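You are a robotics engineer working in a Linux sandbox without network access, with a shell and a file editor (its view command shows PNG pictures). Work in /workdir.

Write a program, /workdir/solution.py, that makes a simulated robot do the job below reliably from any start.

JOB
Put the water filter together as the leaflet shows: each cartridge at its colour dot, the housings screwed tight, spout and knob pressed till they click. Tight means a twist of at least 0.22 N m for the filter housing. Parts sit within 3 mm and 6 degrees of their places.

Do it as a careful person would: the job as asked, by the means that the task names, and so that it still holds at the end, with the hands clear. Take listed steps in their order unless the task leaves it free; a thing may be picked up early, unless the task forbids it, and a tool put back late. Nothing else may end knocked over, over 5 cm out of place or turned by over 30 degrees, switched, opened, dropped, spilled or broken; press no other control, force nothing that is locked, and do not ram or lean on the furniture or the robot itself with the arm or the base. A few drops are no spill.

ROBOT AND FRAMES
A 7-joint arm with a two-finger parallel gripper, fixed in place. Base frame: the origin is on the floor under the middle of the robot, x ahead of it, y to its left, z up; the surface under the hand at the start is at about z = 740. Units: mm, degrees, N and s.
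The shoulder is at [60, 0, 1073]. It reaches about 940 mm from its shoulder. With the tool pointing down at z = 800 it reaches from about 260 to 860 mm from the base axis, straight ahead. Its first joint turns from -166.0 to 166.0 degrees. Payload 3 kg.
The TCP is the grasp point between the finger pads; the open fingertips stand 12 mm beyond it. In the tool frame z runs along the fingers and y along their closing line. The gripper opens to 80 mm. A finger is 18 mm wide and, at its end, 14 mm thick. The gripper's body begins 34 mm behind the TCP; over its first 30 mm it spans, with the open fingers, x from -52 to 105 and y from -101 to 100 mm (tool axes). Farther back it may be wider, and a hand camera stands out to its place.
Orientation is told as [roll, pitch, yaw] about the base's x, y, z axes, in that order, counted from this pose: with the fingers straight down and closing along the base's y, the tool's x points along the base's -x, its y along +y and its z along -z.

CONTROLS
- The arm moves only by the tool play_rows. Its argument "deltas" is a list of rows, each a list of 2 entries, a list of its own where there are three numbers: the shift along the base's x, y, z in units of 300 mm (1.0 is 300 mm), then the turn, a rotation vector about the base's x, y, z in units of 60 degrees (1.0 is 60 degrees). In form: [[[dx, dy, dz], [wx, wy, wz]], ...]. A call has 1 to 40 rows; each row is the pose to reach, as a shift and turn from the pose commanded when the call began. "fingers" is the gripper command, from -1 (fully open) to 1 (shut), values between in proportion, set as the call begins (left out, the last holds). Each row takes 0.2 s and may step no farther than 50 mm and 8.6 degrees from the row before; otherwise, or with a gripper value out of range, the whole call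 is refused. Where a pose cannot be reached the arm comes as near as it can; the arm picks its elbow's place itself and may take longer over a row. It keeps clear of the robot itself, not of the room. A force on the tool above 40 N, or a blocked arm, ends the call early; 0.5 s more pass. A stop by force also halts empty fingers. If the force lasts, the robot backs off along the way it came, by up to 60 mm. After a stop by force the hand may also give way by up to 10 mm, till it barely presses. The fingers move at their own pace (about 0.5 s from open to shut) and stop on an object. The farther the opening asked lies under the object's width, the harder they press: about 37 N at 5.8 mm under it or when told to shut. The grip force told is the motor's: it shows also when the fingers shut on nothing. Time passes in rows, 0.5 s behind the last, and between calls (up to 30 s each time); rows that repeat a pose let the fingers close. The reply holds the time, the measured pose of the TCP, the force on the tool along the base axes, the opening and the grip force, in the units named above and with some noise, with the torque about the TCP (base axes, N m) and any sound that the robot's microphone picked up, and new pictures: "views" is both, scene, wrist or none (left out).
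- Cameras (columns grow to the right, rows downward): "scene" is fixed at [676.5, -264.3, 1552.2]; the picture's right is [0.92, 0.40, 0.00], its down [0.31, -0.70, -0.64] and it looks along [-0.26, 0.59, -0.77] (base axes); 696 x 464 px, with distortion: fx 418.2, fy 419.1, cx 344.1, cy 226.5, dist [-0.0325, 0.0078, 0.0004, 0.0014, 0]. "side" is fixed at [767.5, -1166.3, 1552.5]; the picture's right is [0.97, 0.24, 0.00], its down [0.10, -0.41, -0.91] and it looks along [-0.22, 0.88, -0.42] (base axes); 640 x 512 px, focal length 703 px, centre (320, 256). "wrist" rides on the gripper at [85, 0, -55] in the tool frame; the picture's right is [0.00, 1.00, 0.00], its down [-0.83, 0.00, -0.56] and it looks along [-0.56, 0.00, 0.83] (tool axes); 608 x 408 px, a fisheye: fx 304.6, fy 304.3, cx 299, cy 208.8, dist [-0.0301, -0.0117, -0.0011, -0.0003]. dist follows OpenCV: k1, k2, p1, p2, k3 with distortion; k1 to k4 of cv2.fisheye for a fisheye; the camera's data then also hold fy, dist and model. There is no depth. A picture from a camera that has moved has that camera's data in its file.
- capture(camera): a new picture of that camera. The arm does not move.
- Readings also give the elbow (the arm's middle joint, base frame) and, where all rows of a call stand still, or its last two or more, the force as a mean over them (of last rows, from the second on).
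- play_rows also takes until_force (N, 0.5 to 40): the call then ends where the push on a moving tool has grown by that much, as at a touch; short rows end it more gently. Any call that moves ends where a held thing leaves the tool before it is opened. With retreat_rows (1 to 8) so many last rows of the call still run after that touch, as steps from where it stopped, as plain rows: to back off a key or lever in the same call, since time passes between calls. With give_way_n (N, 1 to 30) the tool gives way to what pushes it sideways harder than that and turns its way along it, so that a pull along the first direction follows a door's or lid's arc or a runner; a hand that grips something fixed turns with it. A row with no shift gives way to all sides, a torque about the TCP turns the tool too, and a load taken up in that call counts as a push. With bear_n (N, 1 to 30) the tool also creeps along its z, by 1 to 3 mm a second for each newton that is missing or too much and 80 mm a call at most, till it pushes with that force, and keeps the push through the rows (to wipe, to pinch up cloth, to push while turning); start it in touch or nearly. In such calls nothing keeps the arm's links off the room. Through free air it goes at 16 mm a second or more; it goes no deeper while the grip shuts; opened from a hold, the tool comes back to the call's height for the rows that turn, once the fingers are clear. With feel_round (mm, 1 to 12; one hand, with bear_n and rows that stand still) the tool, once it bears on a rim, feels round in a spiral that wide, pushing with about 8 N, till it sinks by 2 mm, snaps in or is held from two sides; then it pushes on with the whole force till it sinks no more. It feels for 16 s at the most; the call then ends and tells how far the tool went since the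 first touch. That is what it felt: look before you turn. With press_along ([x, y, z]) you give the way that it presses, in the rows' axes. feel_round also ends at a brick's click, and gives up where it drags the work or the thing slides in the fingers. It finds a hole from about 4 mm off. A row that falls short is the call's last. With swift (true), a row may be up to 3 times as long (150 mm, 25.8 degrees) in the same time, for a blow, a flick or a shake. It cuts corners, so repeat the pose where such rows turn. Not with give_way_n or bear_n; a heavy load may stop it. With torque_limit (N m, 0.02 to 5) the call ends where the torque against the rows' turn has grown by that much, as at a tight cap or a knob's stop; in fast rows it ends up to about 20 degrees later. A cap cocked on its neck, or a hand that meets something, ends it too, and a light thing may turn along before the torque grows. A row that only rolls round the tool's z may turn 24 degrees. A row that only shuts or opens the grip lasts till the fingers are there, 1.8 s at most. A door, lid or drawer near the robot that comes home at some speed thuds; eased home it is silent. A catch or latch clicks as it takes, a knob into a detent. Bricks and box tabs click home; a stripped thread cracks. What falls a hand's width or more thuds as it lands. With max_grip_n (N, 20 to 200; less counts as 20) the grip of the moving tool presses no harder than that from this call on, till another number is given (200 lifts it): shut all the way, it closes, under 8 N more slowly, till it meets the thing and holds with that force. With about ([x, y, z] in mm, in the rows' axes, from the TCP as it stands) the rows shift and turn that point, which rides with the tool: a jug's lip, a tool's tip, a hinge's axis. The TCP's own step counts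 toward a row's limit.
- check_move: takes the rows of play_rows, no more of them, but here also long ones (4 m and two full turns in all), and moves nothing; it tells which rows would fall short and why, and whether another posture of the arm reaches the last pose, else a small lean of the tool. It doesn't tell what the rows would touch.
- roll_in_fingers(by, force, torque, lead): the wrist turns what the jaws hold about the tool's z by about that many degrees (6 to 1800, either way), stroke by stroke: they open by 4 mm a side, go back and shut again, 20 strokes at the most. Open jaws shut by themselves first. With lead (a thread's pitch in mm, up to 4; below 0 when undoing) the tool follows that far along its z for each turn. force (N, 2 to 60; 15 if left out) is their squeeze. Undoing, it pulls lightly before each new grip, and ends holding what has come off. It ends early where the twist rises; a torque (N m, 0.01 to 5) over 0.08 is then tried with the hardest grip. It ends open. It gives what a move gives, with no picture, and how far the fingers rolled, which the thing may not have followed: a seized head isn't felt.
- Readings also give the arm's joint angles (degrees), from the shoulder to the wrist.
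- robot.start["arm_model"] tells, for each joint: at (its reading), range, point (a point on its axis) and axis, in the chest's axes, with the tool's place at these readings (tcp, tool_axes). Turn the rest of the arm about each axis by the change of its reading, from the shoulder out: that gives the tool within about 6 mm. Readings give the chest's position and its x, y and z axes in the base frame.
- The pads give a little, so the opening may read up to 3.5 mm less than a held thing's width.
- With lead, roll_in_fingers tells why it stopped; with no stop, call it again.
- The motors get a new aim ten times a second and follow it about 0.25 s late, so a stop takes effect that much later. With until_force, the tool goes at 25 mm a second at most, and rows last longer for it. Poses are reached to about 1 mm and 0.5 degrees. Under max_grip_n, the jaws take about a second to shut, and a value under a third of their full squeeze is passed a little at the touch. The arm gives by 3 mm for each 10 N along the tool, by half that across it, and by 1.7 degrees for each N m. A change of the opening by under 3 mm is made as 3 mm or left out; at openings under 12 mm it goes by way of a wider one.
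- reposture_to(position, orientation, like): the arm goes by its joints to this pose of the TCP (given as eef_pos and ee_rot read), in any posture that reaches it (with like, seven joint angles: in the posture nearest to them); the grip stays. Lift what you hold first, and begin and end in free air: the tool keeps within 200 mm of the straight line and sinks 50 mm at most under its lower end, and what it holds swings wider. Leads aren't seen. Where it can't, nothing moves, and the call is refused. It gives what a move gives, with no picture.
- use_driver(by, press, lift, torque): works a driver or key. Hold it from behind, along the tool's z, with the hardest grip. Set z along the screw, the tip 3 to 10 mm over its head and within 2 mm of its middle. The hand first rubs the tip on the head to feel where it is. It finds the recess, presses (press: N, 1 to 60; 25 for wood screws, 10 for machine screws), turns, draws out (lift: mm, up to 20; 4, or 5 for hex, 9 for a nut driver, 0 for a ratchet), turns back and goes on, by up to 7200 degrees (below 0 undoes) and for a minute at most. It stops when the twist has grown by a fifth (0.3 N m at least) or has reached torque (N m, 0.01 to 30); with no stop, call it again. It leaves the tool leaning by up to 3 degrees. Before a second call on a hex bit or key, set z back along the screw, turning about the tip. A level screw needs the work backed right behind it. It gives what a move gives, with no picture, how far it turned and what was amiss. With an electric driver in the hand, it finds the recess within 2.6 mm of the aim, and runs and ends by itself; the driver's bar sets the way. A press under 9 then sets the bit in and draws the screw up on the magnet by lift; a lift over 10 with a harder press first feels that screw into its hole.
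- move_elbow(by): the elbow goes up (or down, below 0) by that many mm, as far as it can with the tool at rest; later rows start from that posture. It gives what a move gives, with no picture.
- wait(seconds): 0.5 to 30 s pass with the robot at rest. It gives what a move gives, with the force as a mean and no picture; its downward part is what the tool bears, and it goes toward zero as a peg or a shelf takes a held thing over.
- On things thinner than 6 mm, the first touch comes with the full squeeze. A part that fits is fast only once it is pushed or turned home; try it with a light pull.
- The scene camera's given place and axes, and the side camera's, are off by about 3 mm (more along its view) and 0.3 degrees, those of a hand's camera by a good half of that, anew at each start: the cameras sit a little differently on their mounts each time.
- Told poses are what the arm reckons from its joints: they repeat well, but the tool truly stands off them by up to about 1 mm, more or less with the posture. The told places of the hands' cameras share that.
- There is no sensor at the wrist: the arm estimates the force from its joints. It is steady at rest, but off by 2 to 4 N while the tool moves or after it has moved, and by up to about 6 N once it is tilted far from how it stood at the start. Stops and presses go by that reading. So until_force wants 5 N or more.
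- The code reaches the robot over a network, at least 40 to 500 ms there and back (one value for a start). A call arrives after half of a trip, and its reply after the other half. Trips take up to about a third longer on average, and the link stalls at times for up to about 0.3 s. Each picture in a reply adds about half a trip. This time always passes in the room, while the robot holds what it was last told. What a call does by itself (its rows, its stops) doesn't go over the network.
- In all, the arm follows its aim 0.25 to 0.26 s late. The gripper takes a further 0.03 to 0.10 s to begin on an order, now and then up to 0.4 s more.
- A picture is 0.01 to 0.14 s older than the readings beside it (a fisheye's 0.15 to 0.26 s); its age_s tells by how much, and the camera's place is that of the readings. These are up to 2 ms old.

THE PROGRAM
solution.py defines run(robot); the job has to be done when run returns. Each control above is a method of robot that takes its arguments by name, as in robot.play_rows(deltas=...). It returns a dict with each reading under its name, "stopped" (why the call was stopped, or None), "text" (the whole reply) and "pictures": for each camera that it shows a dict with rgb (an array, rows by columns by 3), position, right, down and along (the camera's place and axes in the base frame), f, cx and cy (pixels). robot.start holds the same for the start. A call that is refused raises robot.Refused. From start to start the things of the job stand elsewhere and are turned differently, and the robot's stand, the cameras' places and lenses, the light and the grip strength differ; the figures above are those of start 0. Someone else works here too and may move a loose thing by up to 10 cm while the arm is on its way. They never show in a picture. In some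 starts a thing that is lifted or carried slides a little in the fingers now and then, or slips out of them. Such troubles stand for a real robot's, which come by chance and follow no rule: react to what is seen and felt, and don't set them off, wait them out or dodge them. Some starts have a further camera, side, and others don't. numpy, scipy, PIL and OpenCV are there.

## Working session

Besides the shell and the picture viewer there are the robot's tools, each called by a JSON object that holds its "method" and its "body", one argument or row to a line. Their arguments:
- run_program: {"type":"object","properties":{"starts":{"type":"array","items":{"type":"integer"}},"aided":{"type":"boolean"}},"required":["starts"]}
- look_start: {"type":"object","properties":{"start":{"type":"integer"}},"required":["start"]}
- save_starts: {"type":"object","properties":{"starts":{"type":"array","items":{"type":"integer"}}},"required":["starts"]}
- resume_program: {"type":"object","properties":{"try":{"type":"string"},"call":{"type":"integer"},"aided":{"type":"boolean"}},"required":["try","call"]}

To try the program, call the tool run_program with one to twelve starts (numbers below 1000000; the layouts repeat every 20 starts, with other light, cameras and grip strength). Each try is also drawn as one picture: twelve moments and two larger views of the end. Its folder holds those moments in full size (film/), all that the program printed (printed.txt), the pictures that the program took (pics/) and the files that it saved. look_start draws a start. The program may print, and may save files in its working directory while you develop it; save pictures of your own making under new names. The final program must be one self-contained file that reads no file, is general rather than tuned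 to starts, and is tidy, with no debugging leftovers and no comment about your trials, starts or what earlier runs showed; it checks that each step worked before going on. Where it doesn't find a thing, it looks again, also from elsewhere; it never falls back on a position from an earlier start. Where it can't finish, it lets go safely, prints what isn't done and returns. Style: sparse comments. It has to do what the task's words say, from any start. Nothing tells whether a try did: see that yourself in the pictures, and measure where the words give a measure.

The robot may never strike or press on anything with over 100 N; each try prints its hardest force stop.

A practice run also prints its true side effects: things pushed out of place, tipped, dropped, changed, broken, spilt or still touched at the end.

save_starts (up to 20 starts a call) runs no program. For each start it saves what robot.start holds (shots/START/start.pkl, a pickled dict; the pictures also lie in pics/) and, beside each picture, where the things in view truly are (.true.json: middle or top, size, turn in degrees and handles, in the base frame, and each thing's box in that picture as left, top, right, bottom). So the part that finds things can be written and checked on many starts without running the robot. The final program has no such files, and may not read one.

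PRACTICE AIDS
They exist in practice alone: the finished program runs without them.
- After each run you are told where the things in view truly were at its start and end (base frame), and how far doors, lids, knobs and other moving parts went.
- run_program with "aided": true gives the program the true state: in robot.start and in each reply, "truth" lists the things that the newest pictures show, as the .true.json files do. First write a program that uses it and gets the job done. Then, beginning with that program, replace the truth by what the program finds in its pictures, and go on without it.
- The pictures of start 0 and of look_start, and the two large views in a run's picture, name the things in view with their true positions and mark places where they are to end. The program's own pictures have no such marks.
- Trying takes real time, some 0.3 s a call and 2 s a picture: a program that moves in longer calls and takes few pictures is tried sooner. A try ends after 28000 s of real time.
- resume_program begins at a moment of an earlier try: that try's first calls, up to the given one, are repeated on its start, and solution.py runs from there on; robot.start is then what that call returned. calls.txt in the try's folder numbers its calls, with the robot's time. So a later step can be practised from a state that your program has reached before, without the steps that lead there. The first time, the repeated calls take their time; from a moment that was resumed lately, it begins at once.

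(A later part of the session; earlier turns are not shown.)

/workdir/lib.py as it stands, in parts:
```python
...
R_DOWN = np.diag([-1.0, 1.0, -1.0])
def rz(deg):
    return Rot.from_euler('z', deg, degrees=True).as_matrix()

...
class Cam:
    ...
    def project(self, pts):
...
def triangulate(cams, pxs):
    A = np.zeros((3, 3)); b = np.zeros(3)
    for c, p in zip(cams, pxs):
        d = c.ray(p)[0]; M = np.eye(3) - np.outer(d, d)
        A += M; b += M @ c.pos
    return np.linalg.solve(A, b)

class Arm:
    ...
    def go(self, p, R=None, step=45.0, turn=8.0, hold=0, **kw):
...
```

View /workdir/tmp/a.jpg

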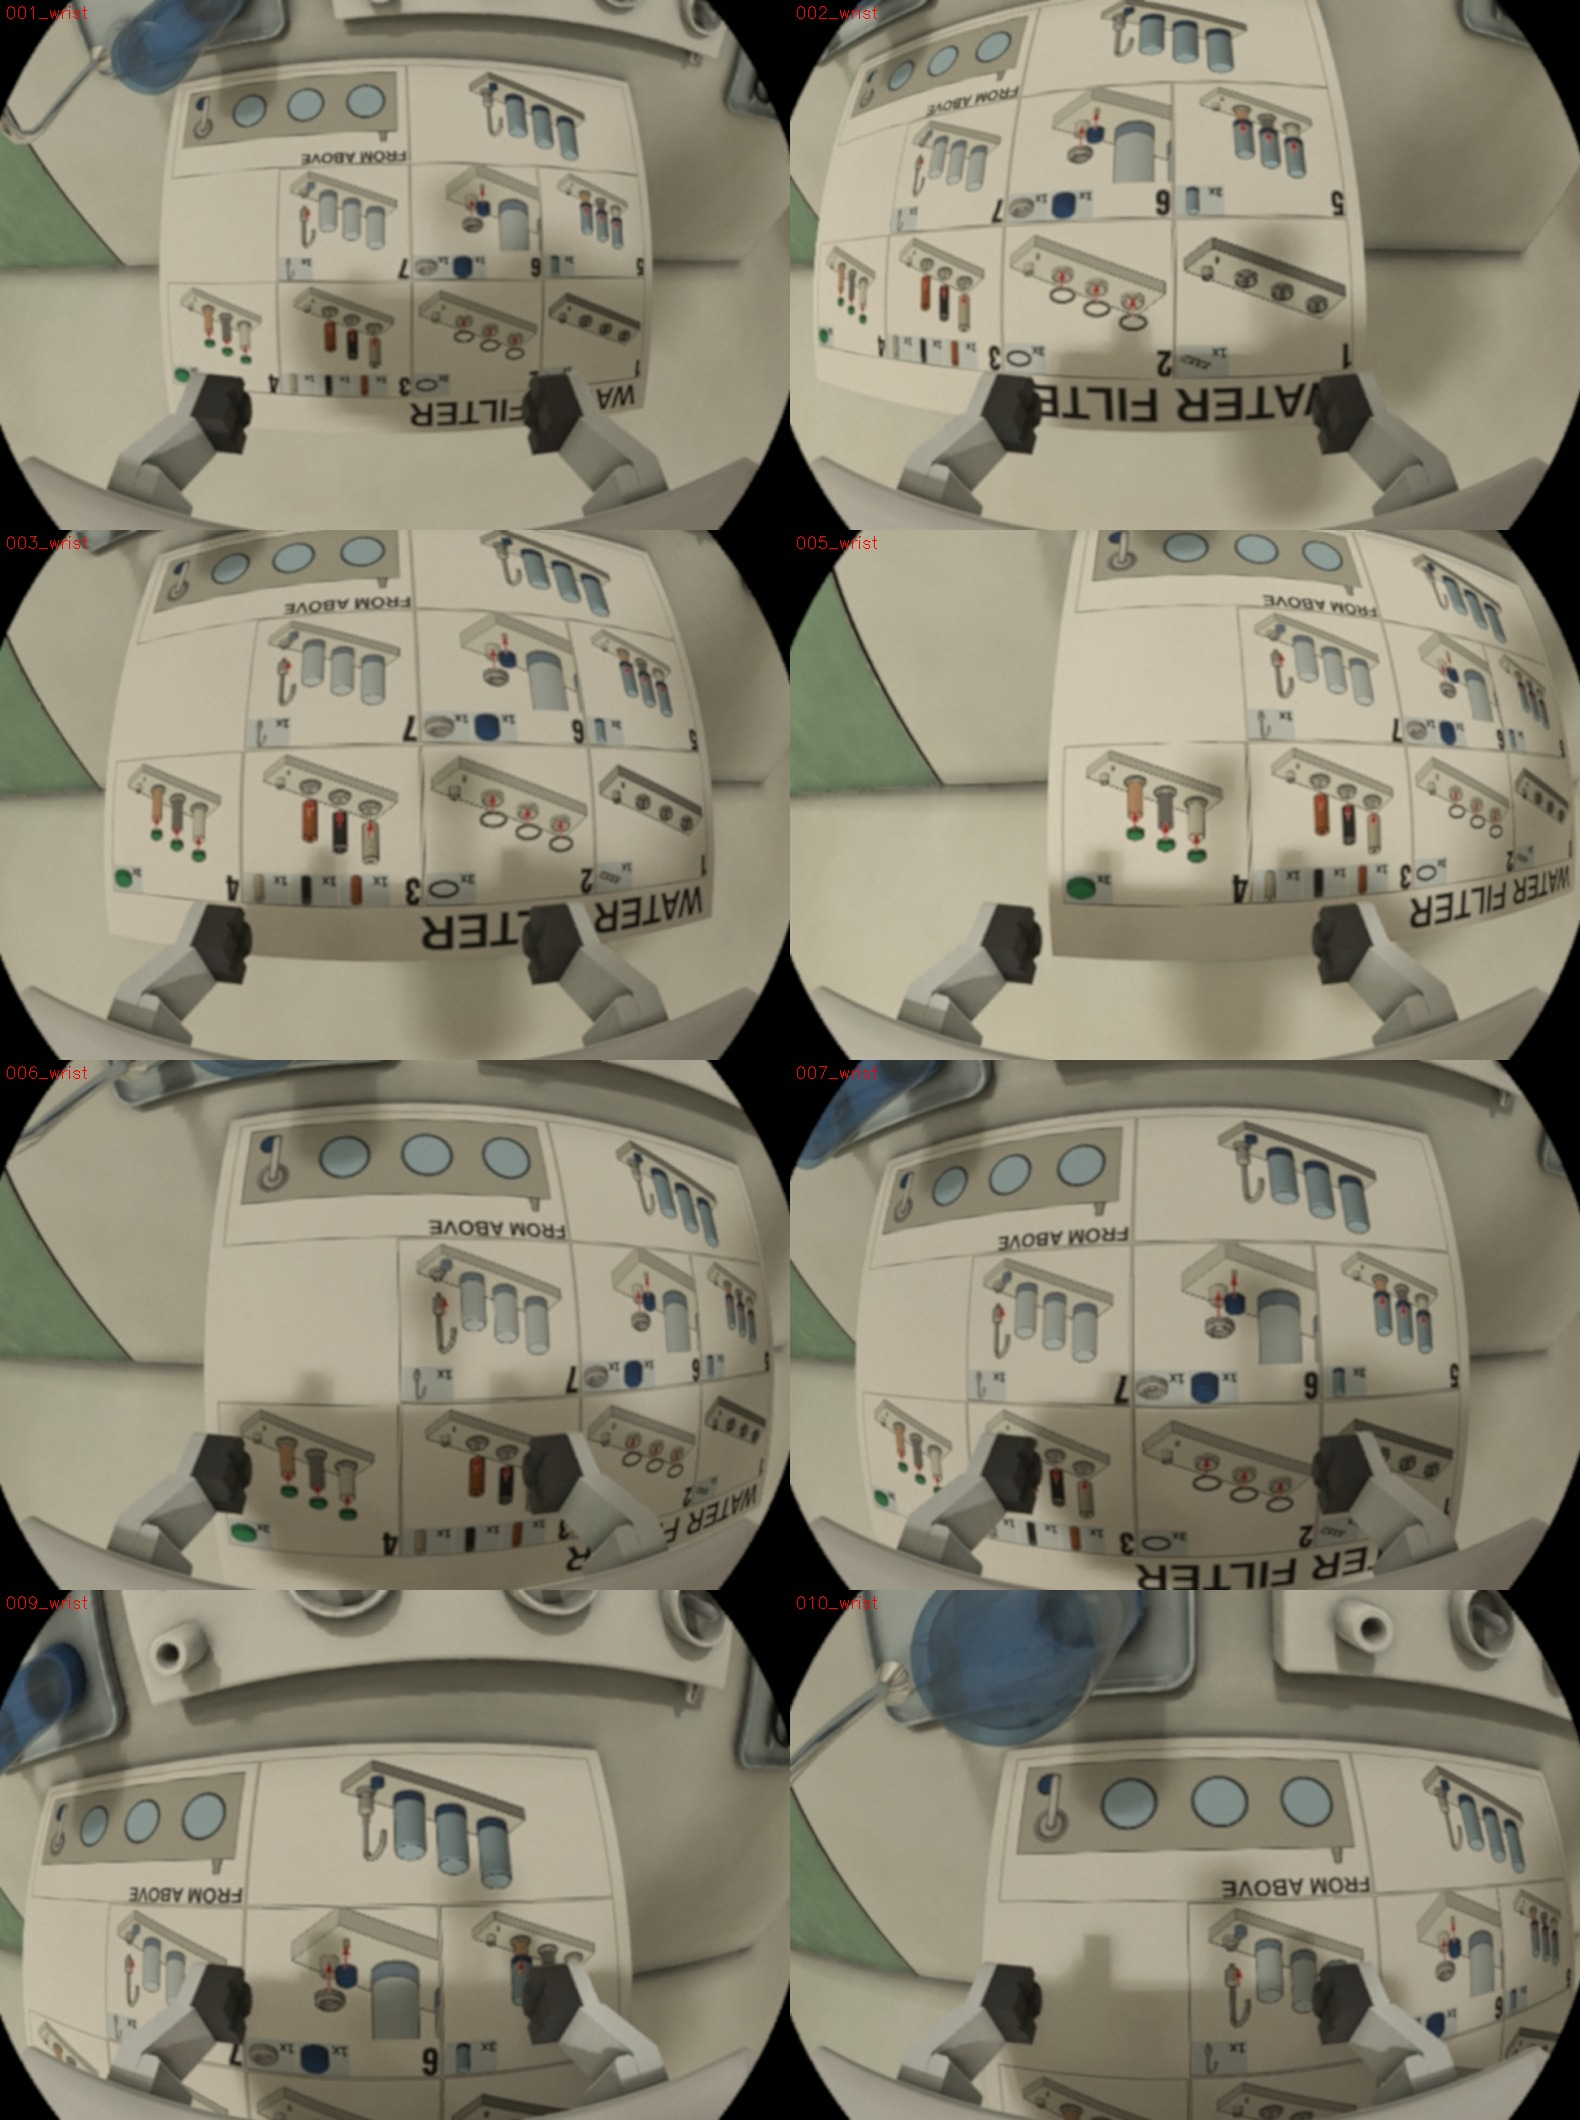

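View /workdir/tmp/b.jpg

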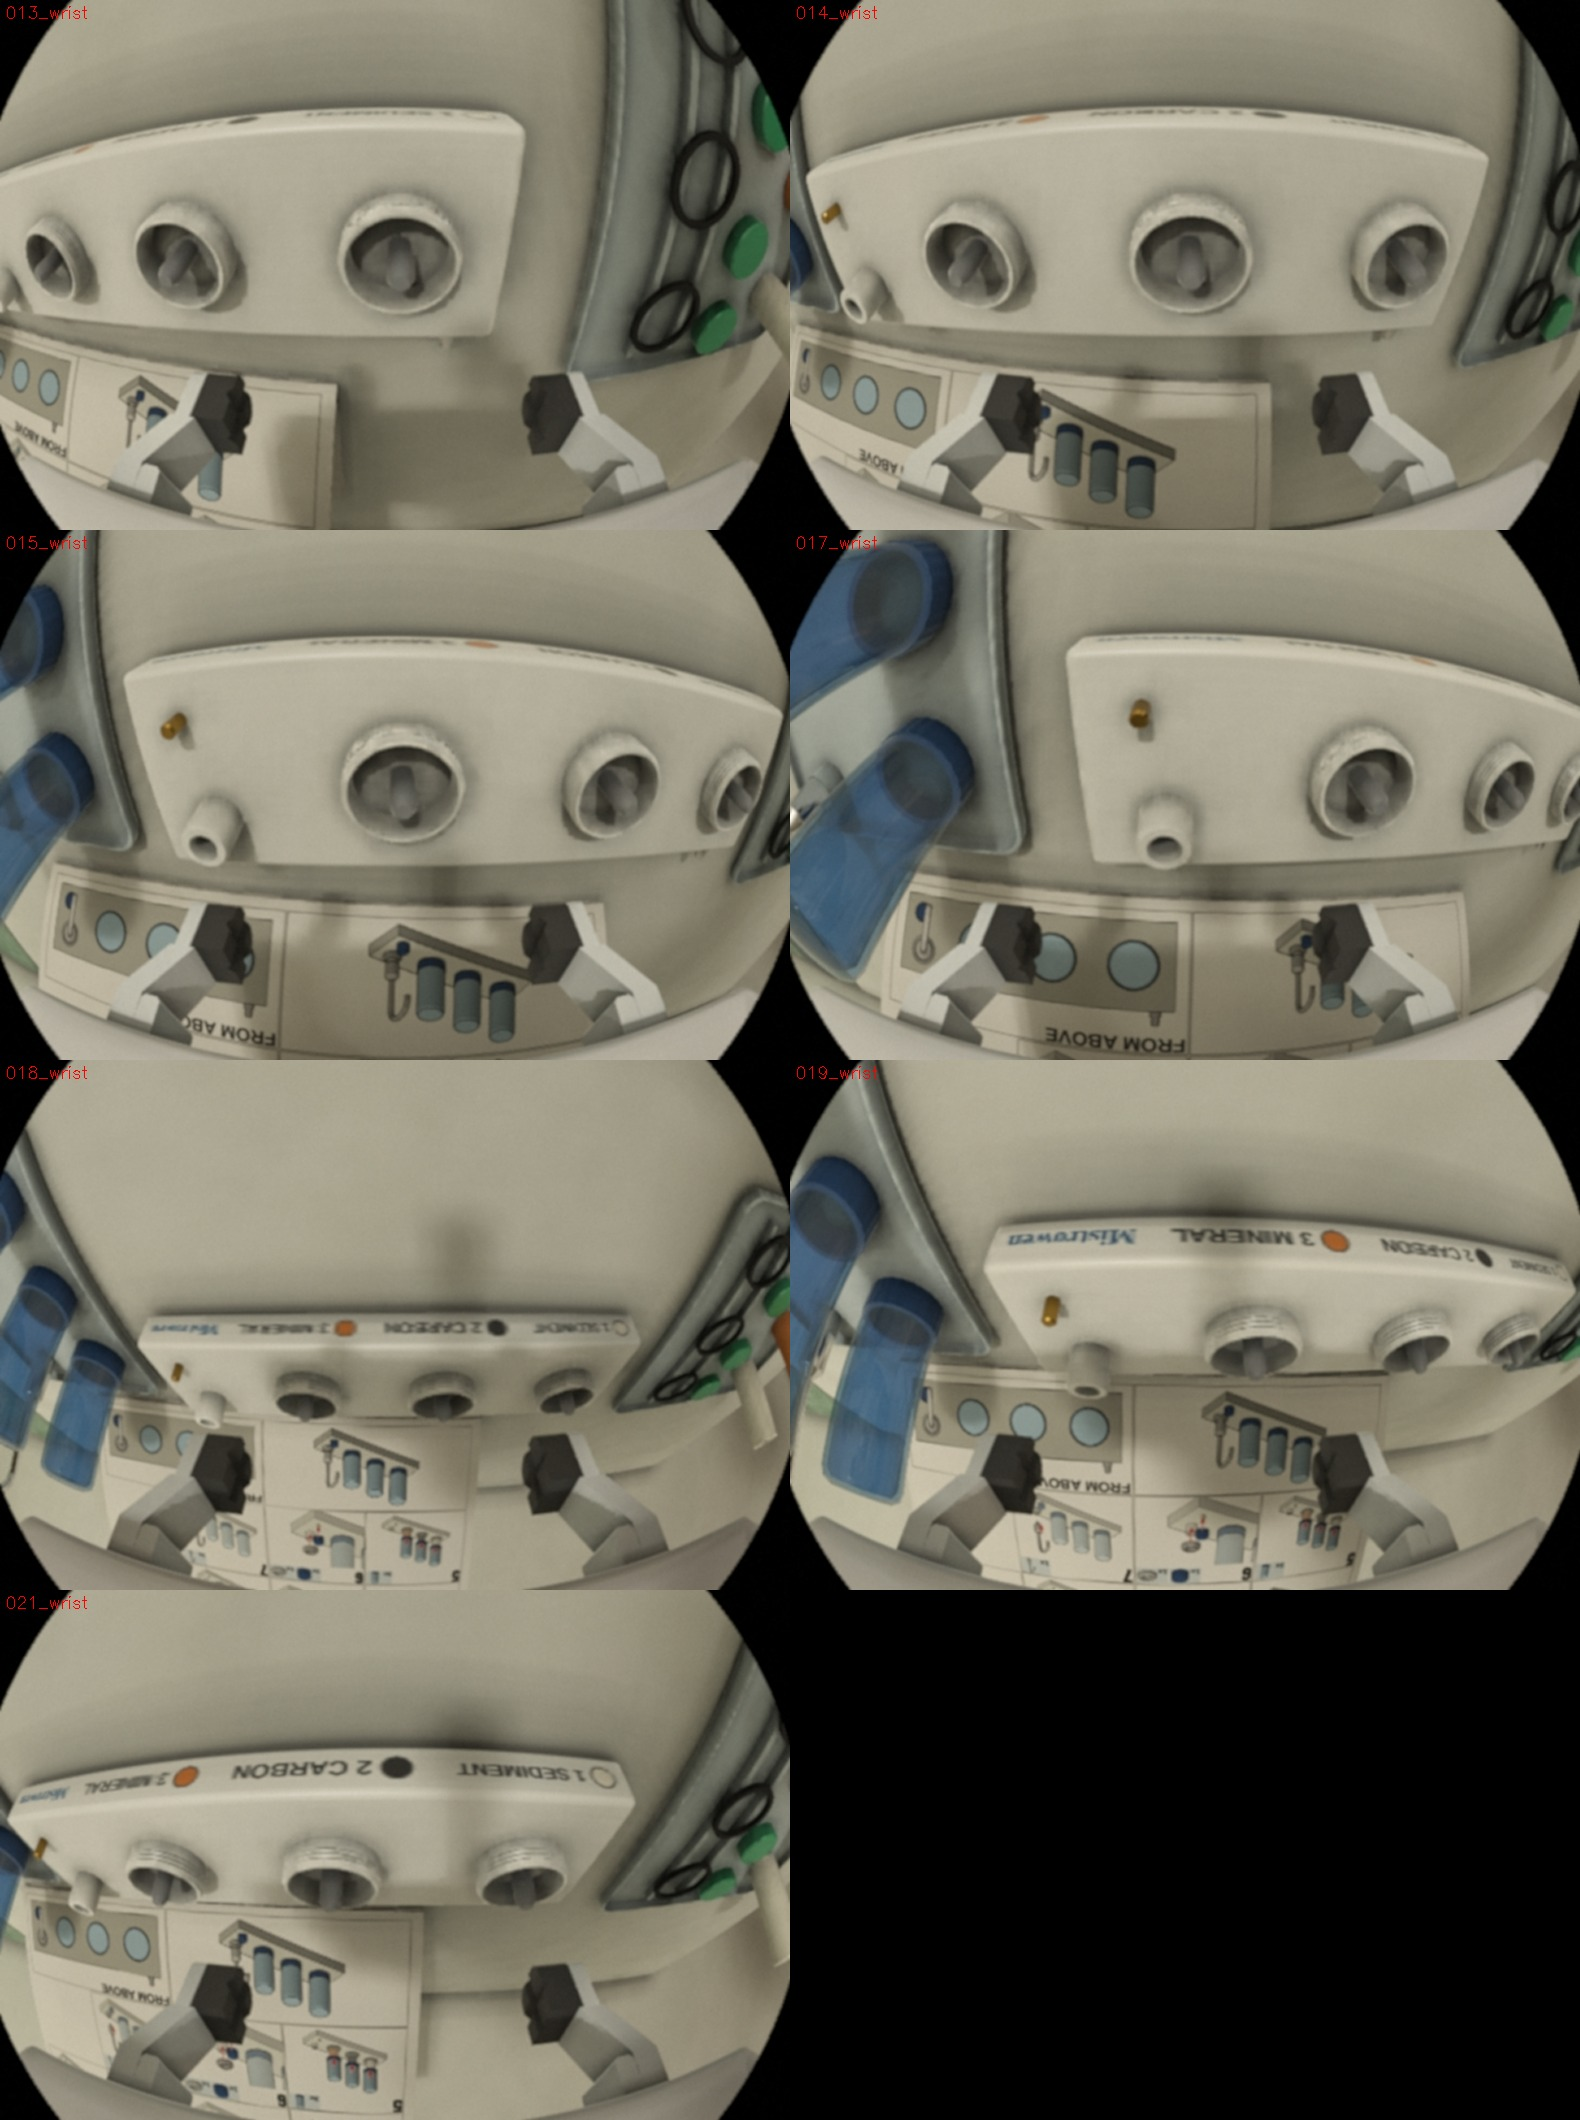

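View /workdir/tmp/c.jpg

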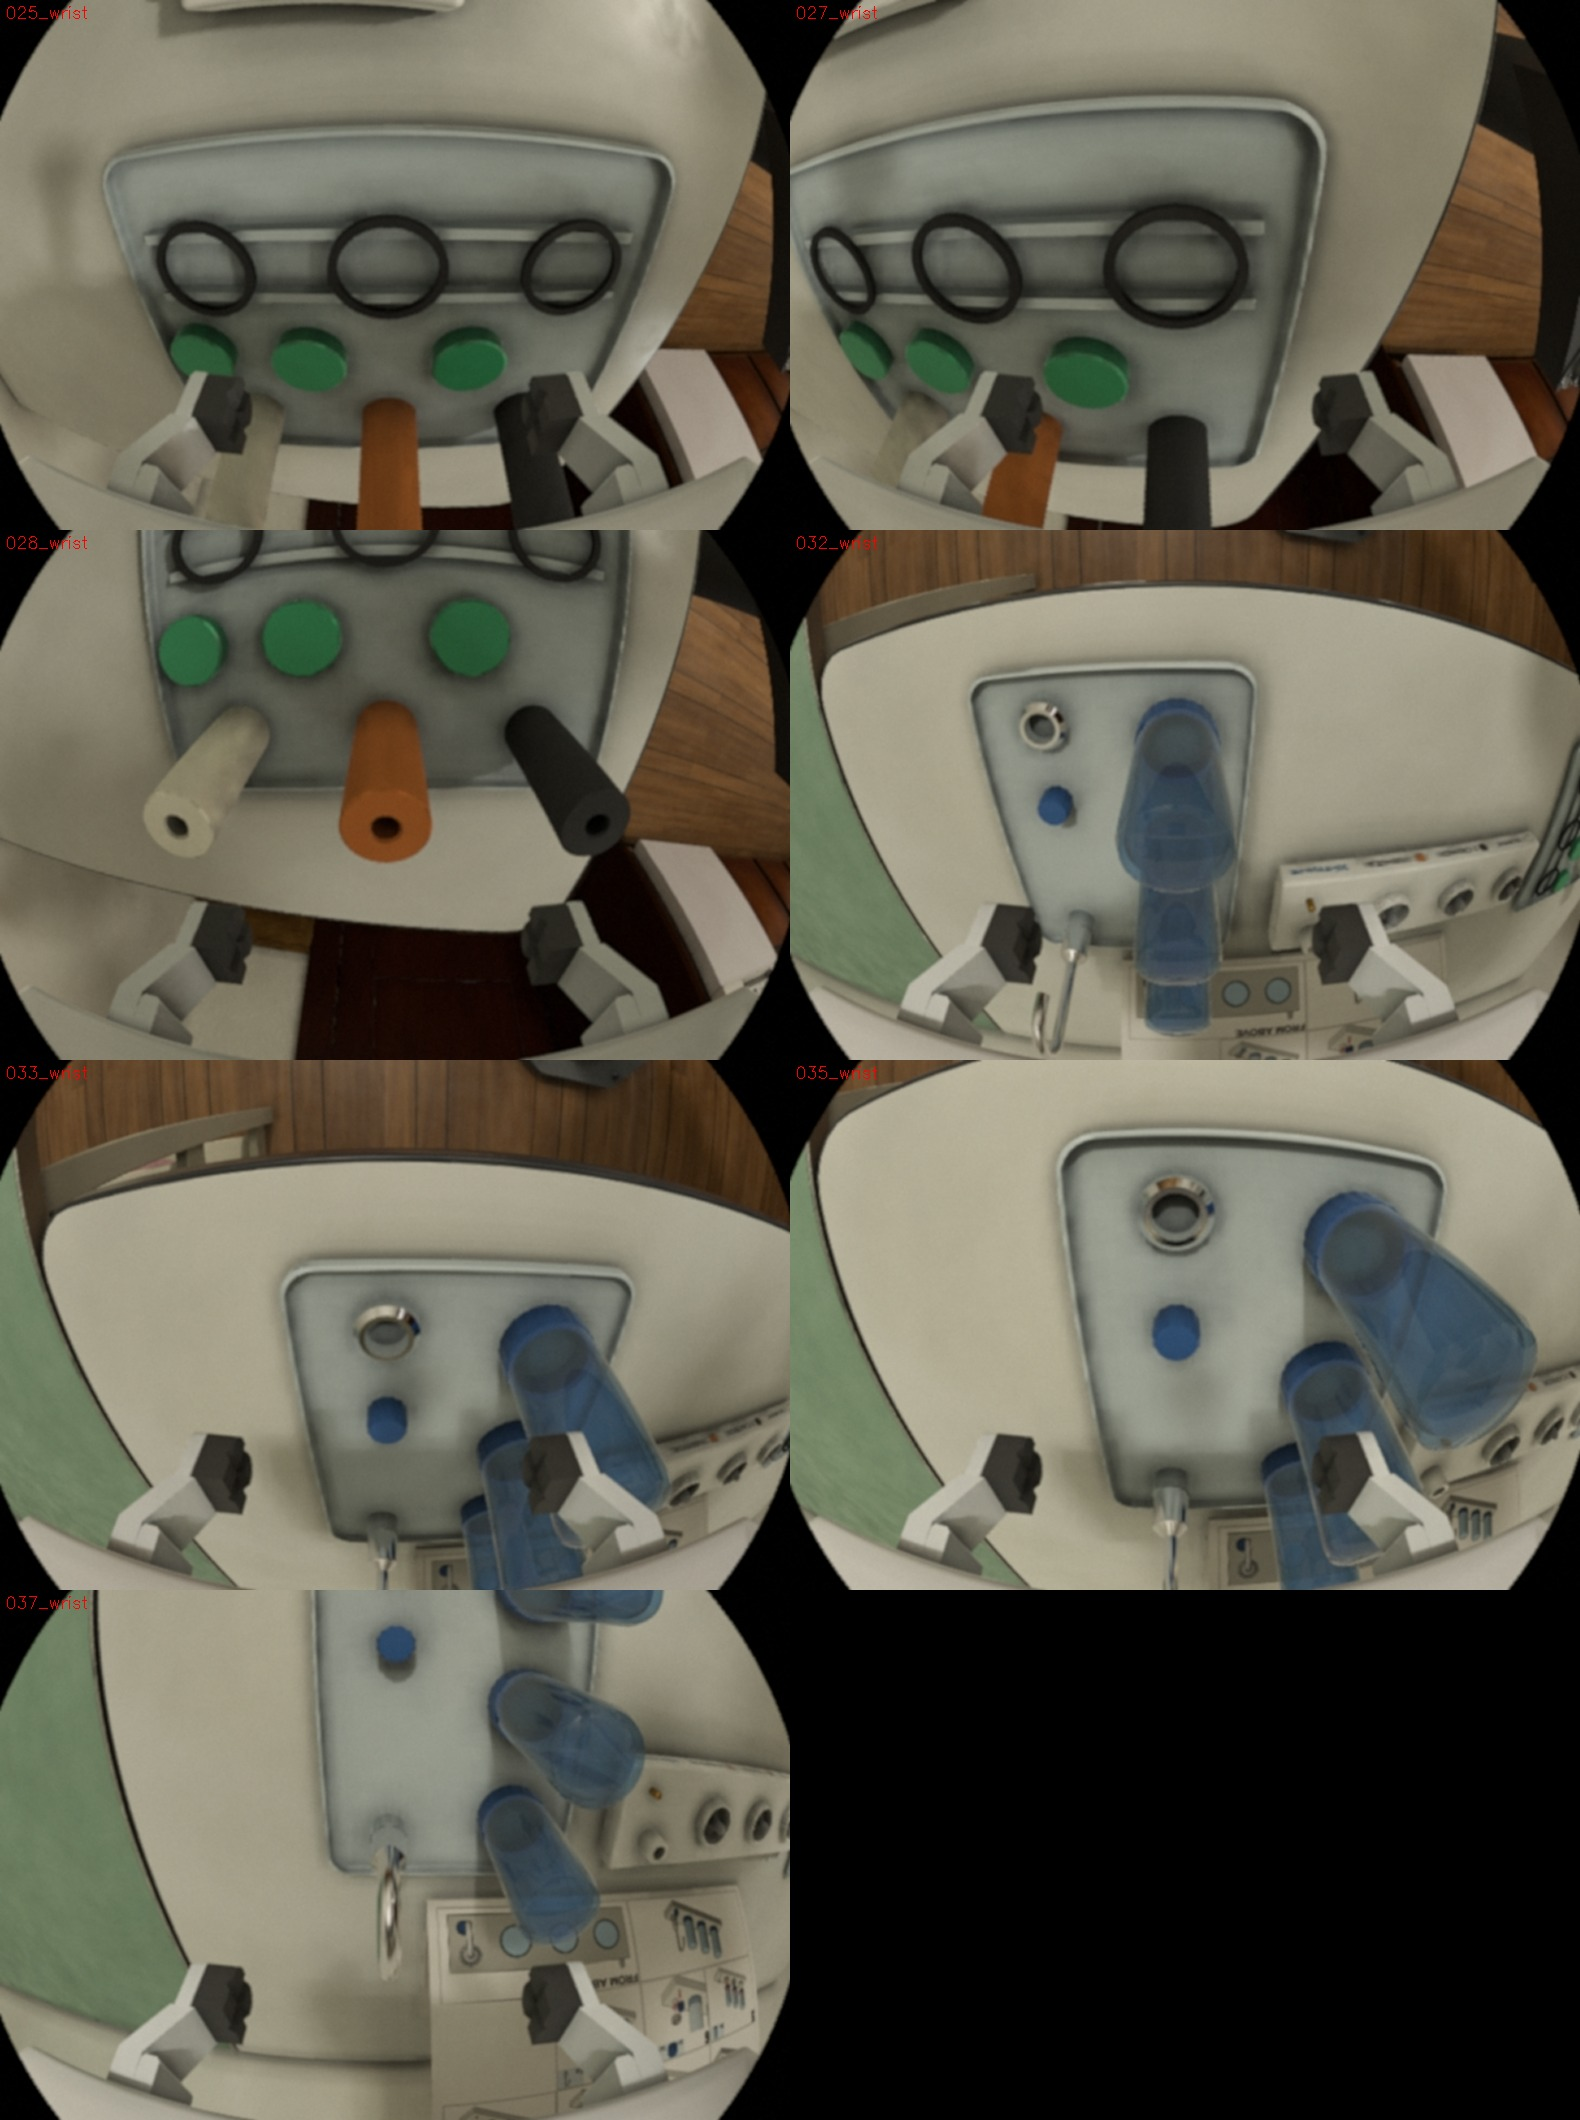

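```bash
cd /workdir; cat > dev.py <<'E'
from lib import *
import json, glob
def load(path):
    d = json.load(open(path[:-4] + '.json'))
    d['rgb'] = cv2.imread(path)[:, :, ::-1].copy()
    return Cam(d)
def plane_view(cam, origin, ex, ey, xr, yr, res):
    xs = np.arange(xr[0], xr[1], res); ys = np.arange(yr[1], yr[0], -res)
    X, Y = np.meshgrid(xs, ys)
    P = np.asarray(origin, float) + X[..., None] * np.asarray(ex) + Y[..., None] * np.asarray(ey)
    uv = cam.project(P).astype(np.float32)
    return cv2.remap(cam.rgb, uv[..., 0], uv[..., 1], cv2.INTER_CUBIC)
def gridded(im, xr, yr, res, step=10):
    im = np.ascontiguousarray(im[:, :, ::-1])
    for x in np.arange(np.ceil(xr[0] / step) * step, xr[1], step):
        u = int(round((x - xr[0]) / res))
        for y in np.arange(np.ceil(yr[0] / step) * step, yr[1], step):
            v = int(round((yr[1] - y) / res))
            cv2.drawMarker(im, (u, v), (0, 0, 255), cv2.MARKER_CROSS, 5)
        cv2.putText(im, str(int(x)), (u - 10, 12), 0, 0.35, (255, 0, 0), 1)
    for y in np.arange(np.ceil(yr[0] / step) * step, yr[1], step):
        cv2.putText(im, str(int(y)), (0, int((yr[1] - y) / res) + 4), 0, 0.35, (255, 0, 0), 1)
    return im
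E
python3 -c "
from dev import *
P='runs/003_start0/pics/'
B=np.array([497,378,0.]);R=rz(-41)
ims=[]
# vertical plane through the necks, seen from the front
for n,xr,y in [('021',(-70,10),-8),('019',(20,100),-8)]:
    c=load(P+n+'_wrist.png')
    ims.append(gridded(plane_view(c,B+R@[0,y,0],R[:,0],[0,0,1],xr,(745,815),.16),xr,(745,815),.16))
for n,xr,y in [('019',(100,180),-30),('019',(100,180),14)]:
    c=load(P+n+'_wrist.png')
    ims.append(gridded(plane_view(c,B+R@[0,y,0],R[:,0],[0,0,1],xr,(745,815),.16),xr,(745,815),.16))
cv2.imwrite('tmp/a.jpg',np.vstack([np.hstack(ims[:2]),np.hstack(ims[2:])]))
cs={n:load(P+n+'_wrist.png') for n in ['009','010','013','014','015','017','018','019','021']}
def tri(**k):
    p=triangulate([cs[n[1:]] for n in k],[(np.array(v)/1.3) for v in k.values()])
    return np.round(R.T@(p-B),1)
print('boss top',tri(a009=(170,1654-1590),a010=(1373-790,1628-1590),a015=(202,846-530),a017=(1164-790,847-530),a019=(1086-790,1390-1060)))
print('stem top',tri(a015=(168,731-530),a017=(1139-790,720-530),a019=(1049-790,1321-1060),a014=(827-790,217)))
print('spigot2 top',tri(a013=(170,272),a014=(1191-790,278),a015=(627,807-530),a021=(331,1904-1590)))
print('corner FR',tri(a014=(808-790,177),a015=(126,680-530),a017=(1067-790,656-530),a019=(985-790,1272-1060)))
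print('corner FL',tri(a013=(524,133),a014=(1488-790,158),a021=(635,1803-1590)))
print('corner BR',tri(a009=(153,1703-1590),a010=(1283-790,1668-1590),a017=(1095-790,861-530)))
"

```

```text
boss top [135.6  11.7 790.4]
stem top [143.3 -34.1 778.8]
spigot2 top [-34.9  -7.3 790. ]
corner FR [168.6 -54.5 767. ]
corner FL [-168.3  -54.3  767.2]
corner BR [170.   39.9 766.4]
```

View /workdir/tmp/a.jpg

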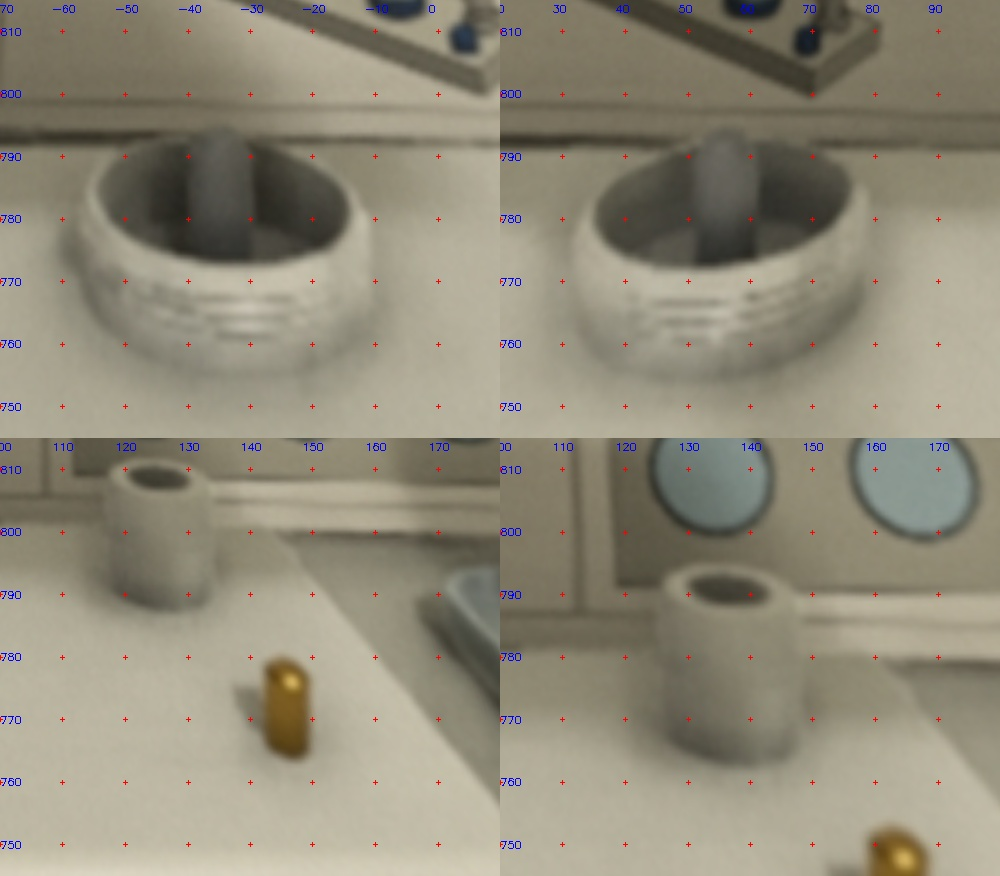

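```bash
cd /workdir; cat >> lib.py <<'E'

import pickle
def keep(name, r):
    with open(name + '.pkl', 'wb') as f:
        pickle.dump(r, f)
E
cat > explore2.py <<'E'
def run(robot):
    arm = Arm(robot)
    things = robot.start['truth']
    def find(n): return [np.array(t['centre']) for t in things if t['name'] == n]
    base = [t for t in things if t['name'] == 'water filter base'][0]
    B = np.array(base['centre']); yaw = base['yaw']; Rb = rz(yaw)
    B = B + Rb @ [0, -8, 0]; B[2] = 0
    shots = []
    def at(p, az, tag, tilt=0):
        R = rz(az) @ Rot.from_euler('y', -tilt, degrees=True).as_matrix() @ R_DOWN
        r = arm.go(p, R, hold=2, views='wrist')
        shots.append((tag, r)); print(tag, np.round(p, 1), r['eef_pos'], r['ee_rot'], r['joint angles'], r['stopped'])
    def view(target, az, tilt, dist, tag):
        R = rz(az) @ Rot.from_euler('y', -tilt, degrees=True).as_matrix() @ R_DOWN
        p = np.array(target) - R @ np.array([-0.56, 0, 0.83]) * dist - R @ np.array([85, 0, -55])
        at(p, az, tag, tilt)
    for a in (0, 45, 90, 135, 180, 225, 270):
        at(B + Rb @ [10, 0, 880], yaw + a, 'base')
    at(B + Rb @ [10, 0, 950], yaw + 180, 'base')
    at(B + Rb @ [10, 0, 950], yaw + 90, 'base')
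    for x in (-125, -35, 55, 135):
        at(B + Rb @ [x, 0, 830], yaw + 90, 'base')
    at(B + Rb @ [143, -26, 805], yaw + 90, 'base')
    at(B + Rb @ [143, -26, 805], yaw + 135, 'base')
    at(B + Rb @ [143, -26, 950], yaw + 90, 'base')
    print(robot.move_elbow(by=100)['text'])
    sp = [t for t in things if t['name'] == 'swivel spout'][0]
    S = np.array(sp['centre']); a = sp['yaw']
    at(S + [0, 0, 170], a + 90, 'spout')
    at(S + [0, 0, 120], a + 135, 'spout')
    at(S + [0, 0, 120], a + 180, 'spout')
    view(S, a + 180, 0, 260, 'spout')
    view(S + [0, 0, -10], a + 180, 25, 220, 'spout')
    view(S + [0, 0, -50], a + 180, 25, 160, 'spout')
    view(S + [0, 0, 50], a + 180, 25, 170, 'spout')
    keep('shots', shots)
E
cat lib.py explore2.py > solution.py
```

```text
(no output)
```

{"method": "run_program", "body": {
  "starts": [17,6],
  "aided": true
}}

```text
start 17: the program ran to its end; ended at 48 s after 24 calls; force stops 0; side effects: none; picture: runs/004_start17/film.png
truly, at the start (base frame, mm): water filter base middle [423.0, -31.0, 767.0], turned -78.0 degrees; housing seal middle [306.0, 264.0, 754.0], turned -6.0 degrees; sediment cartridge middle [501.0, 370.0, 794.0], turned -6.0 degrees; cartridge cap middle [358.0, 325.0, 750.0], turned -6.0 degrees; housing seal middle [397.0, 255.0, 754.0], turned -6.0 degrees; carbon cartridge middle [318.0, 388.0, 794.0], turned -6.0 degrees; cartridge cap middle [450.0, 316.0, 750.0], turned -6.0 degrees; housing seal middle [489.0, 245.0, 754.0], turned -6.0 degrees; mineral cartridge middle [410.0, 379.0, 794.0], turned -6.0 degrees; cartridge cap middle [518.0, 309.0, 750.0], turned -6.0 degrees; spout trim ring middle [290.0, -385.0, 750.0], turned 0.0 degrees; filter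 housing middle [303.0, -292.0, 805.0], turned 0.0 degrees; filter housing middle [395.0, -292.0, 805.0], turned 0.0 degrees; filter housing middle [487.0, -292.0, 805.0], turned 0.0 degrees; swivel spout middle [476.0, -390.0, 828.0], turned -90.0 degrees; valve knob middle [355.0, -385.0, 753.0], turned 0.0 degrees
truly, at the end (base frame, mm): water filter base middle [423.0, -31.0, 767.0], turned -78.0 degrees; housing seal middle [306.0, 264.0, 754.0], turned -6.0 degrees; sediment cartridge middle [501.0, 370.0, 794.0], turned -6.0 degrees; cartridge cap middle [358.0, 325.0, 750.0], turned -6.0 degrees; housing seal middle [397.0, 255.0, 754.0], turned -6.0 degrees; carbon cartridge middle [318.0, 388.0, 794.0], turned -6.0 degrees; cartridge cap middle [450.0, 316.0, 750.0], turned -6.0 degrees; housing seal middle [489.0, 245.0, 754.0], turned -6.0 degrees; mineral cartridge middle [410.0, 379.0, 794.0], turned -6.0 degrees; cartridge cap middle [518.0, 309.0, 750.0], turned -6.0 degrees; spout trim ring middle [290.0, -385.0, 750.0], turned 0.0 degrees; filter housing middle [303.0, -292.0, 805.0], turned 0.0 degrees; filter housing middle [395.0, -292.0, 805.0], turned 0.0 degrees; filter housing middle [487.0, -292.0, 805.0], turned 0.0 degrees; swivel spout middle [476.0, -390.0, 828.0], turned -90.0 degrees; valve knob middle [355.0, -385.0, 753.0], turned 0.0 degrees
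 -42.4, 880.2] [0.0, 0.0, 147.0] [6.5, -9.2, -14.6, 163.4, -5.4, 25.6, -150.0] None
base [417.3 -42.4 880. ] [417.7, -42.4, 880.2] [0.0, 0.1, -167.8] [12.2, -9.6, -20.9, 163.4, -7.8, 25.6, -193.5] None
base [417.3 -42.4 950. ] [416.9, -42.5, 950.3] [-0.1, 0.1, 101.7] [-3.9, -21.7, -3.2, 161.4, -2.0, 40.1, -107.0] None
base [417.3 -42.4 950. ] [417.0, -42.5, 949.9] [-0.1, -0.1, 11.9] [-17.3, -21.9, 11.6, 161.4, 6.6, 40.3, -23.5] None
base [389.2  89.6 830. ] [388.9, 89.9, 830.0] [-0.1, -0.1, 12.0] [-10.9, -0.5, 26.4, 166.5, 0.7, 13.9, 2.9] None
base [407.9   1.6 830. ] [407.9, 1.4, 829.7] [-0.1, -0.1, 12.0] [-18.0, 0.5, 18.1, 165.3, -0.7, 14.2, -11.2] None
base [426.6 -86.5 830. ] [426.6, -86.5, 829.9] [-0.1, -0.1, 11.9] [-24.8, 3.8, 10.9, 160.2, -2.7, 16.0, -23.3] None
base [ 443.2 -164.7  830. ] [443.0, -164.8, 829.7] [-0.1, -0.1, 12.0] [-30.3, 8.4, 6.4, 153.0, -2.9, 18.6, -33.1] None
base [ 419.5 -177.9  805. ] [419.1, -177.5, 805.4] [-0.1, -0.1, 12.0] [-36.2, 11.5, 8.3, 155.2, -7.2, 13.4, -33.0] None
base [ 419.5 -177.9  805. ] [419.2, -178.0, 805.0] [-0.1, 0.1, 57.0] [-45.2, 12.0, 15.7, 154.9, -14.4, 13.8, -72.9] None
base [ 419.5 -177.9  950. ] [419.2, -177.2, 950.2] [0.1, 0.0, 11.8] [-45.1, -14.8, 19.7, 154.1, 7.8, 40.1, -43.9] None
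time: 35.3
eef_pos: [419.3, -177.3, 950.1]
ee_rot: [0.1, 0.0, 11.8]
ft_force: [-0.7, 0.8, -0.7]
moment: [-0.04, 0.0, -0.07]
finger_gap: 80.0
grasp_force: 0.2
joint angles: [-45.1, -14.8, 19.7, 154.1, 7.8, 40.1, -43.9]
elbow: [75.9, 23.0, 1398.0]
out of reach, approached as far as the arm can: row 1
chest position: [0.1, 0.0, 1073.0]
chest axes: [[1.0, 0.0, 0.0], [0.0, 1.0, 0.0], [0.0, 0.0, 1.0]]
spout [ 476. -390.  998.] [475.9, -390.5, 998.2] [-0.2, 0.1, -0.1] [-52.8, 8.5, 10.0, 119.2, -2.1, 52.5, -41.6] None
spout [ 476. -390.  948.] [476.0, -390.2, 948.0] [0.1, 0.1, 45.1] [-59.2, 13.2, 16.5, 121.4, -5.3, 46.2, -84.5] None
spout [ 476. -390.  948.] [476.4, -390.0, 948.2] [0.1, -0.2, 89.8] [-63.2, 13.5, 20.6, 121.3, -6.4, 46.4, -128.5] None
spout [ 476.  -450.6  988.8] [475.7, -450.3, 989.0] [0.1, -0.2, 89.7] [-64.7, 16.7, 18.6, 109.8, -6.4, 54.6, -132.8] None
spout [ 476.  -478.5  917.5] [475.7, -478.1, 917.5] [-0.2, -25.0, 90.0] [-70.0, 38.1, 21.1, 87.4, 2.9, 76.1, -142.0] None
spout [ 476.  -427.   846.6] [475.8, -426.6, 846.3] [-0.2, -25.0, 90.1] [-68.9, 37.7, 21.5, 100.2, 3.5, 63.3, -141.6] None
spout [ 476.  -435.6  951.7] [475.7, -435.1, 952.2] [-0.2, -25.0, 90.0] [-70.2, 29.4, 22.7, 96.3, 5.7, 75.2, -140.8] None

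start 6: the program ran to its end; ended at 50 s after 24 calls; force stops 0; side effects: none; picture: runs/004_start6/film.png
truly, at the start (base frame, mm): water filter base middle [457.0, -83.0, 767.0], turned -89.0 degrees; housing seal middle [301.0, 189.0, 754.0], turned -3.0 degrees; sediment cartridge middle [491.0, 304.0, 794.0], turned -3.0 degrees; cartridge cap middle [350.0, 253.0, 750.0], turned -3.0 degrees; housing seal middle [392.0, 184.0, 754.0], turned -3.0 degrees; carbon cartridge middle [307.0, 314.0, 794.0], turned -3.0 degrees; cartridge cap middle [442.0, 248.0, 750.0], turned -3.0 degrees; housing seal middle [484.0, 179.0, 754.0], turned -3.0 degrees; mineral cartridge middle [399.0, 309.0, 794.0], turned -3.0 degrees; cartridge cap middle [511.0, 244.0, 750.0], turned -3.0 degrees; spout trim ring middle [290.0, -435.0, 750.0], turned 0.0 degrees; filter housing middle [303.0, -342.0, 805.0], turned 0.0 degrees; filter housing middle [395.0, -342.0, 805.0], turned 0.0 degrees; filter housing middle [487.0, -342.0, 805.0], turned 0.0 degrees; swivel spout middle [476.0, -440.0, 828.0], turned -90.0 degrees; valve knob middle [355.0, -435.0, 753.0], turned 0.0 degrees
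truly, at the end (base frame, mm): water filter base middle [457.0, -83.0, 767.0], turned -89.0 degrees; housing seal middle [301.0, 189.0, 754.0], turned -3.0 degrees; sediment cartridge middle [491.0, 304.0, 794.0], turned -3.0 degrees; cartridge cap middle [350.0, 253.0, 750.0], turned -3.0 degrees; housing seal middle [392.0, 184.0, 754.0], turned -3.0 degrees; carbon cartridge middle [307.0, 314.0, 794.0], turned -3.0 degrees; cartridge cap middle [442.0, 248.0, 750.0], turned -3.0 degrees; housing seal middle [484.0, 179.0, 754.0], turned -3.0 degrees; mineral cartridge middle [399.0, 309.0, 794.0], turned -3.0 degrees; cartridge cap middle [511.0, 244.0, 750.0], turned -3.0 degrees; spout trim ring middle [290.0, -435.0, 750.0], turned 0.0 degrees; filter housing middle [303.0, -342.0, 805.0], turned 0.0 degrees; filter housing middle [395.0, -342.0, 805.0], turned -1.0 degrees; filter housing middle [487.0, -342.0, 805.0], turned 0.0 degrees; swivel spout middle [476.0, -440.0, 828.0], turned -90.0 degrees; valve knob middle [355.0, -435.0, 753.0], turned 0.0 degrees
93.1 880. ] [448.7, -93.2, 879.8] [0.0, 0.0, 136.0] [8.6, -3.3, -22.6, 156.3, -2.9, 26.8, -147.4] None
base [449.2 -93.1 880. ] [448.6, -93.2, 879.8] [0.0, 0.0, -179.0] [10.5, -3.4, -24.6, 156.4, -3.0, 26.8, -192.3] None
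base [449.2 -93.1 950. ] [448.6, -93.2, 950.6] [0.1, -0.1, 91.0] [2.8, -14.8, -17.0, 154.2, -6.5, 40.2, -99.7] None
base [449.2 -93.1 950. ] [448.7, -93.2, 950.7] [0.0, -0.1, 1.0] [-8.7, -14.3, -5.0, 154.5, -1.9, 39.7, -13.0] None
base [446.8  41.8 830. ] [446.4, 42.0, 830.1] [0.0, -0.1, 1.0] [0.7, 5.1, 5.2, 158.1, -1.7, 16.7, 6.4] None
base [448.4 -48.1 830. ] [447.9, -48.4, 830.1] [0.0, -0.1, 1.0] [-7.3, 5.3, 0.2, 157.7, 0.0, 16.9, -8.1] None
base [ 450.  -138.1  830. ] [449.7, -138.4, 830.1] [0.0, -0.1, 1.0] [-15.0, 7.8, -4.1, 153.6, 2.0, 18.4, -22.0] None
base [ 451.4 -218.1  830. ] [451.4, -218.3, 829.8] [0.0, -0.1, 1.0] [-21.8, 11.8, -6.6, 147.2, 4.1, 21.0, -33.1] None
base [ 425.5 -226.6  805. ] [425.4, -226.9, 805.6] [0.0, -0.2, 1.0] [-24.4, 14.3, -6.3, 149.9, 6.0, 15.9, -37.3] None
base [ 425.5 -226.6  805. ] [425.5, -226.4, 805.2] [0.0, 0.0, 46.2] [-33.8, 14.3, 1.7, 149.9, -1.7, 15.8, -76.7] None
base [ 425.5 -226.6  950. ] [424.9, -226.3, 950.6] [0.2, -0.1, 1.0] [-31.3, -9.2, -0.6, 149.0, 0.2, 40.2, -33.0] None
time: 37.2
eef_pos: [425.1, -226.4, 950.6]
ee_rot: [0.2, -0.1, 1.1]
ft_force: [-2.0, -0.4, 0.1]
moment: [-0.01, -0.22, -0.04]
finger_gap: 79.9
grasp_force: 0.1
joint angles: [-31.3, -9.2, -0.6, 149.0, 0.1, 40.2, -33.0]
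elbow: [85.9, -17.0, 1398.1]
out of reach, approached as far as the arm can: row 1
chest position: [-0.0, -0.0, 1072.9]
chest axes: [[1.0, 0.0, 0.0], [0.0, 1.0, 0.0], [0.0, 0.0, 1.0]]
spout [ 476. -440.  998.] [475.7, -440.2, 998.3] [0.0, -0.2, 0.2] [-38.3, 14.0, -8.9, 111.5, 2.8, 54.5, -48.7] None
spout [ 476. -440.  948.] [475.9, -440.1, 948.2] [0.1, -0.1, 45.1] [-43.0, 17.9, -3.8, 113.7, 1.7, 48.5, -92.9] None
spout [ 476. -440.  948.] [476.1, -439.9, 948.0] [0.1, -0.1, 90.1] [-48.3, 18.0, 1.8, 113.6, -0.7, 48.6, -136.2] None
spout [ 476.  -500.6  988.8] [475.3, -500.2, 988.8] [0.1, -0.1, 90.1] [-50.8, 22.1, 0.5, 100.8, -0.2, 57.3, -140.2] None
spout [ 476.  -528.5  917.5] [475.8, -528.8, 917.8] [-0.1, -25.2, 90.2] [-59.8, 45.3, 5.8, 71.9, 10.1, 84.0, -148.1] None
spout [ 476.  -477.   846.6] [475.5, -476.7, 846.8] [-0.1, -25.1, 90.2] [-58.4, 42.3, 6.7, 88.3, 11.2, 70.2, -148.5] None
spout [ 476.  -485.6  951.7] [475.4, -485.3, 952.0] [-0.1, -25.1, 90.2] [-59.2, 35.4, 6.9, 83.6, 11.0, 81.7, -146.6] None
```

```bash
cd /workdir; ls runs/004_start17; python3 -c "
import pickle,cv2,numpy as np
s=pickle.load(open('runs/004_start17/shots.pkl','rb'))
print(s[0][1].keys())
ims=[r['pictures']['wrist']['rgb'][:,100:510,::-1] for t,r in s if t=='spout'][1:]
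ims+=[s[k][1]['pictures']['wrist']['rgb'][:,100:510,::-1] for k in (11,13,14)]
cv2.imwrite('tmp/a.jpg',np.vstack([np.hstack(ims[k:k+3]) for k in (0,3,6)]),[1,92])
"
```

```text
calls.txt
film
film.png
pics
printed.txt
shots.pkl
solution.py
dict_keys(['stopped', 'text', 'time', 'eef_pos', 'ee_rot', 'ft_force', 'mean force', 'moment', 'finger_gap', 'grasp_force', 'joint angles', 'elbow', "joints allow a turn about the tool's z of", 'chest position', 'chest axes', 'truth', 'pictures'])
```

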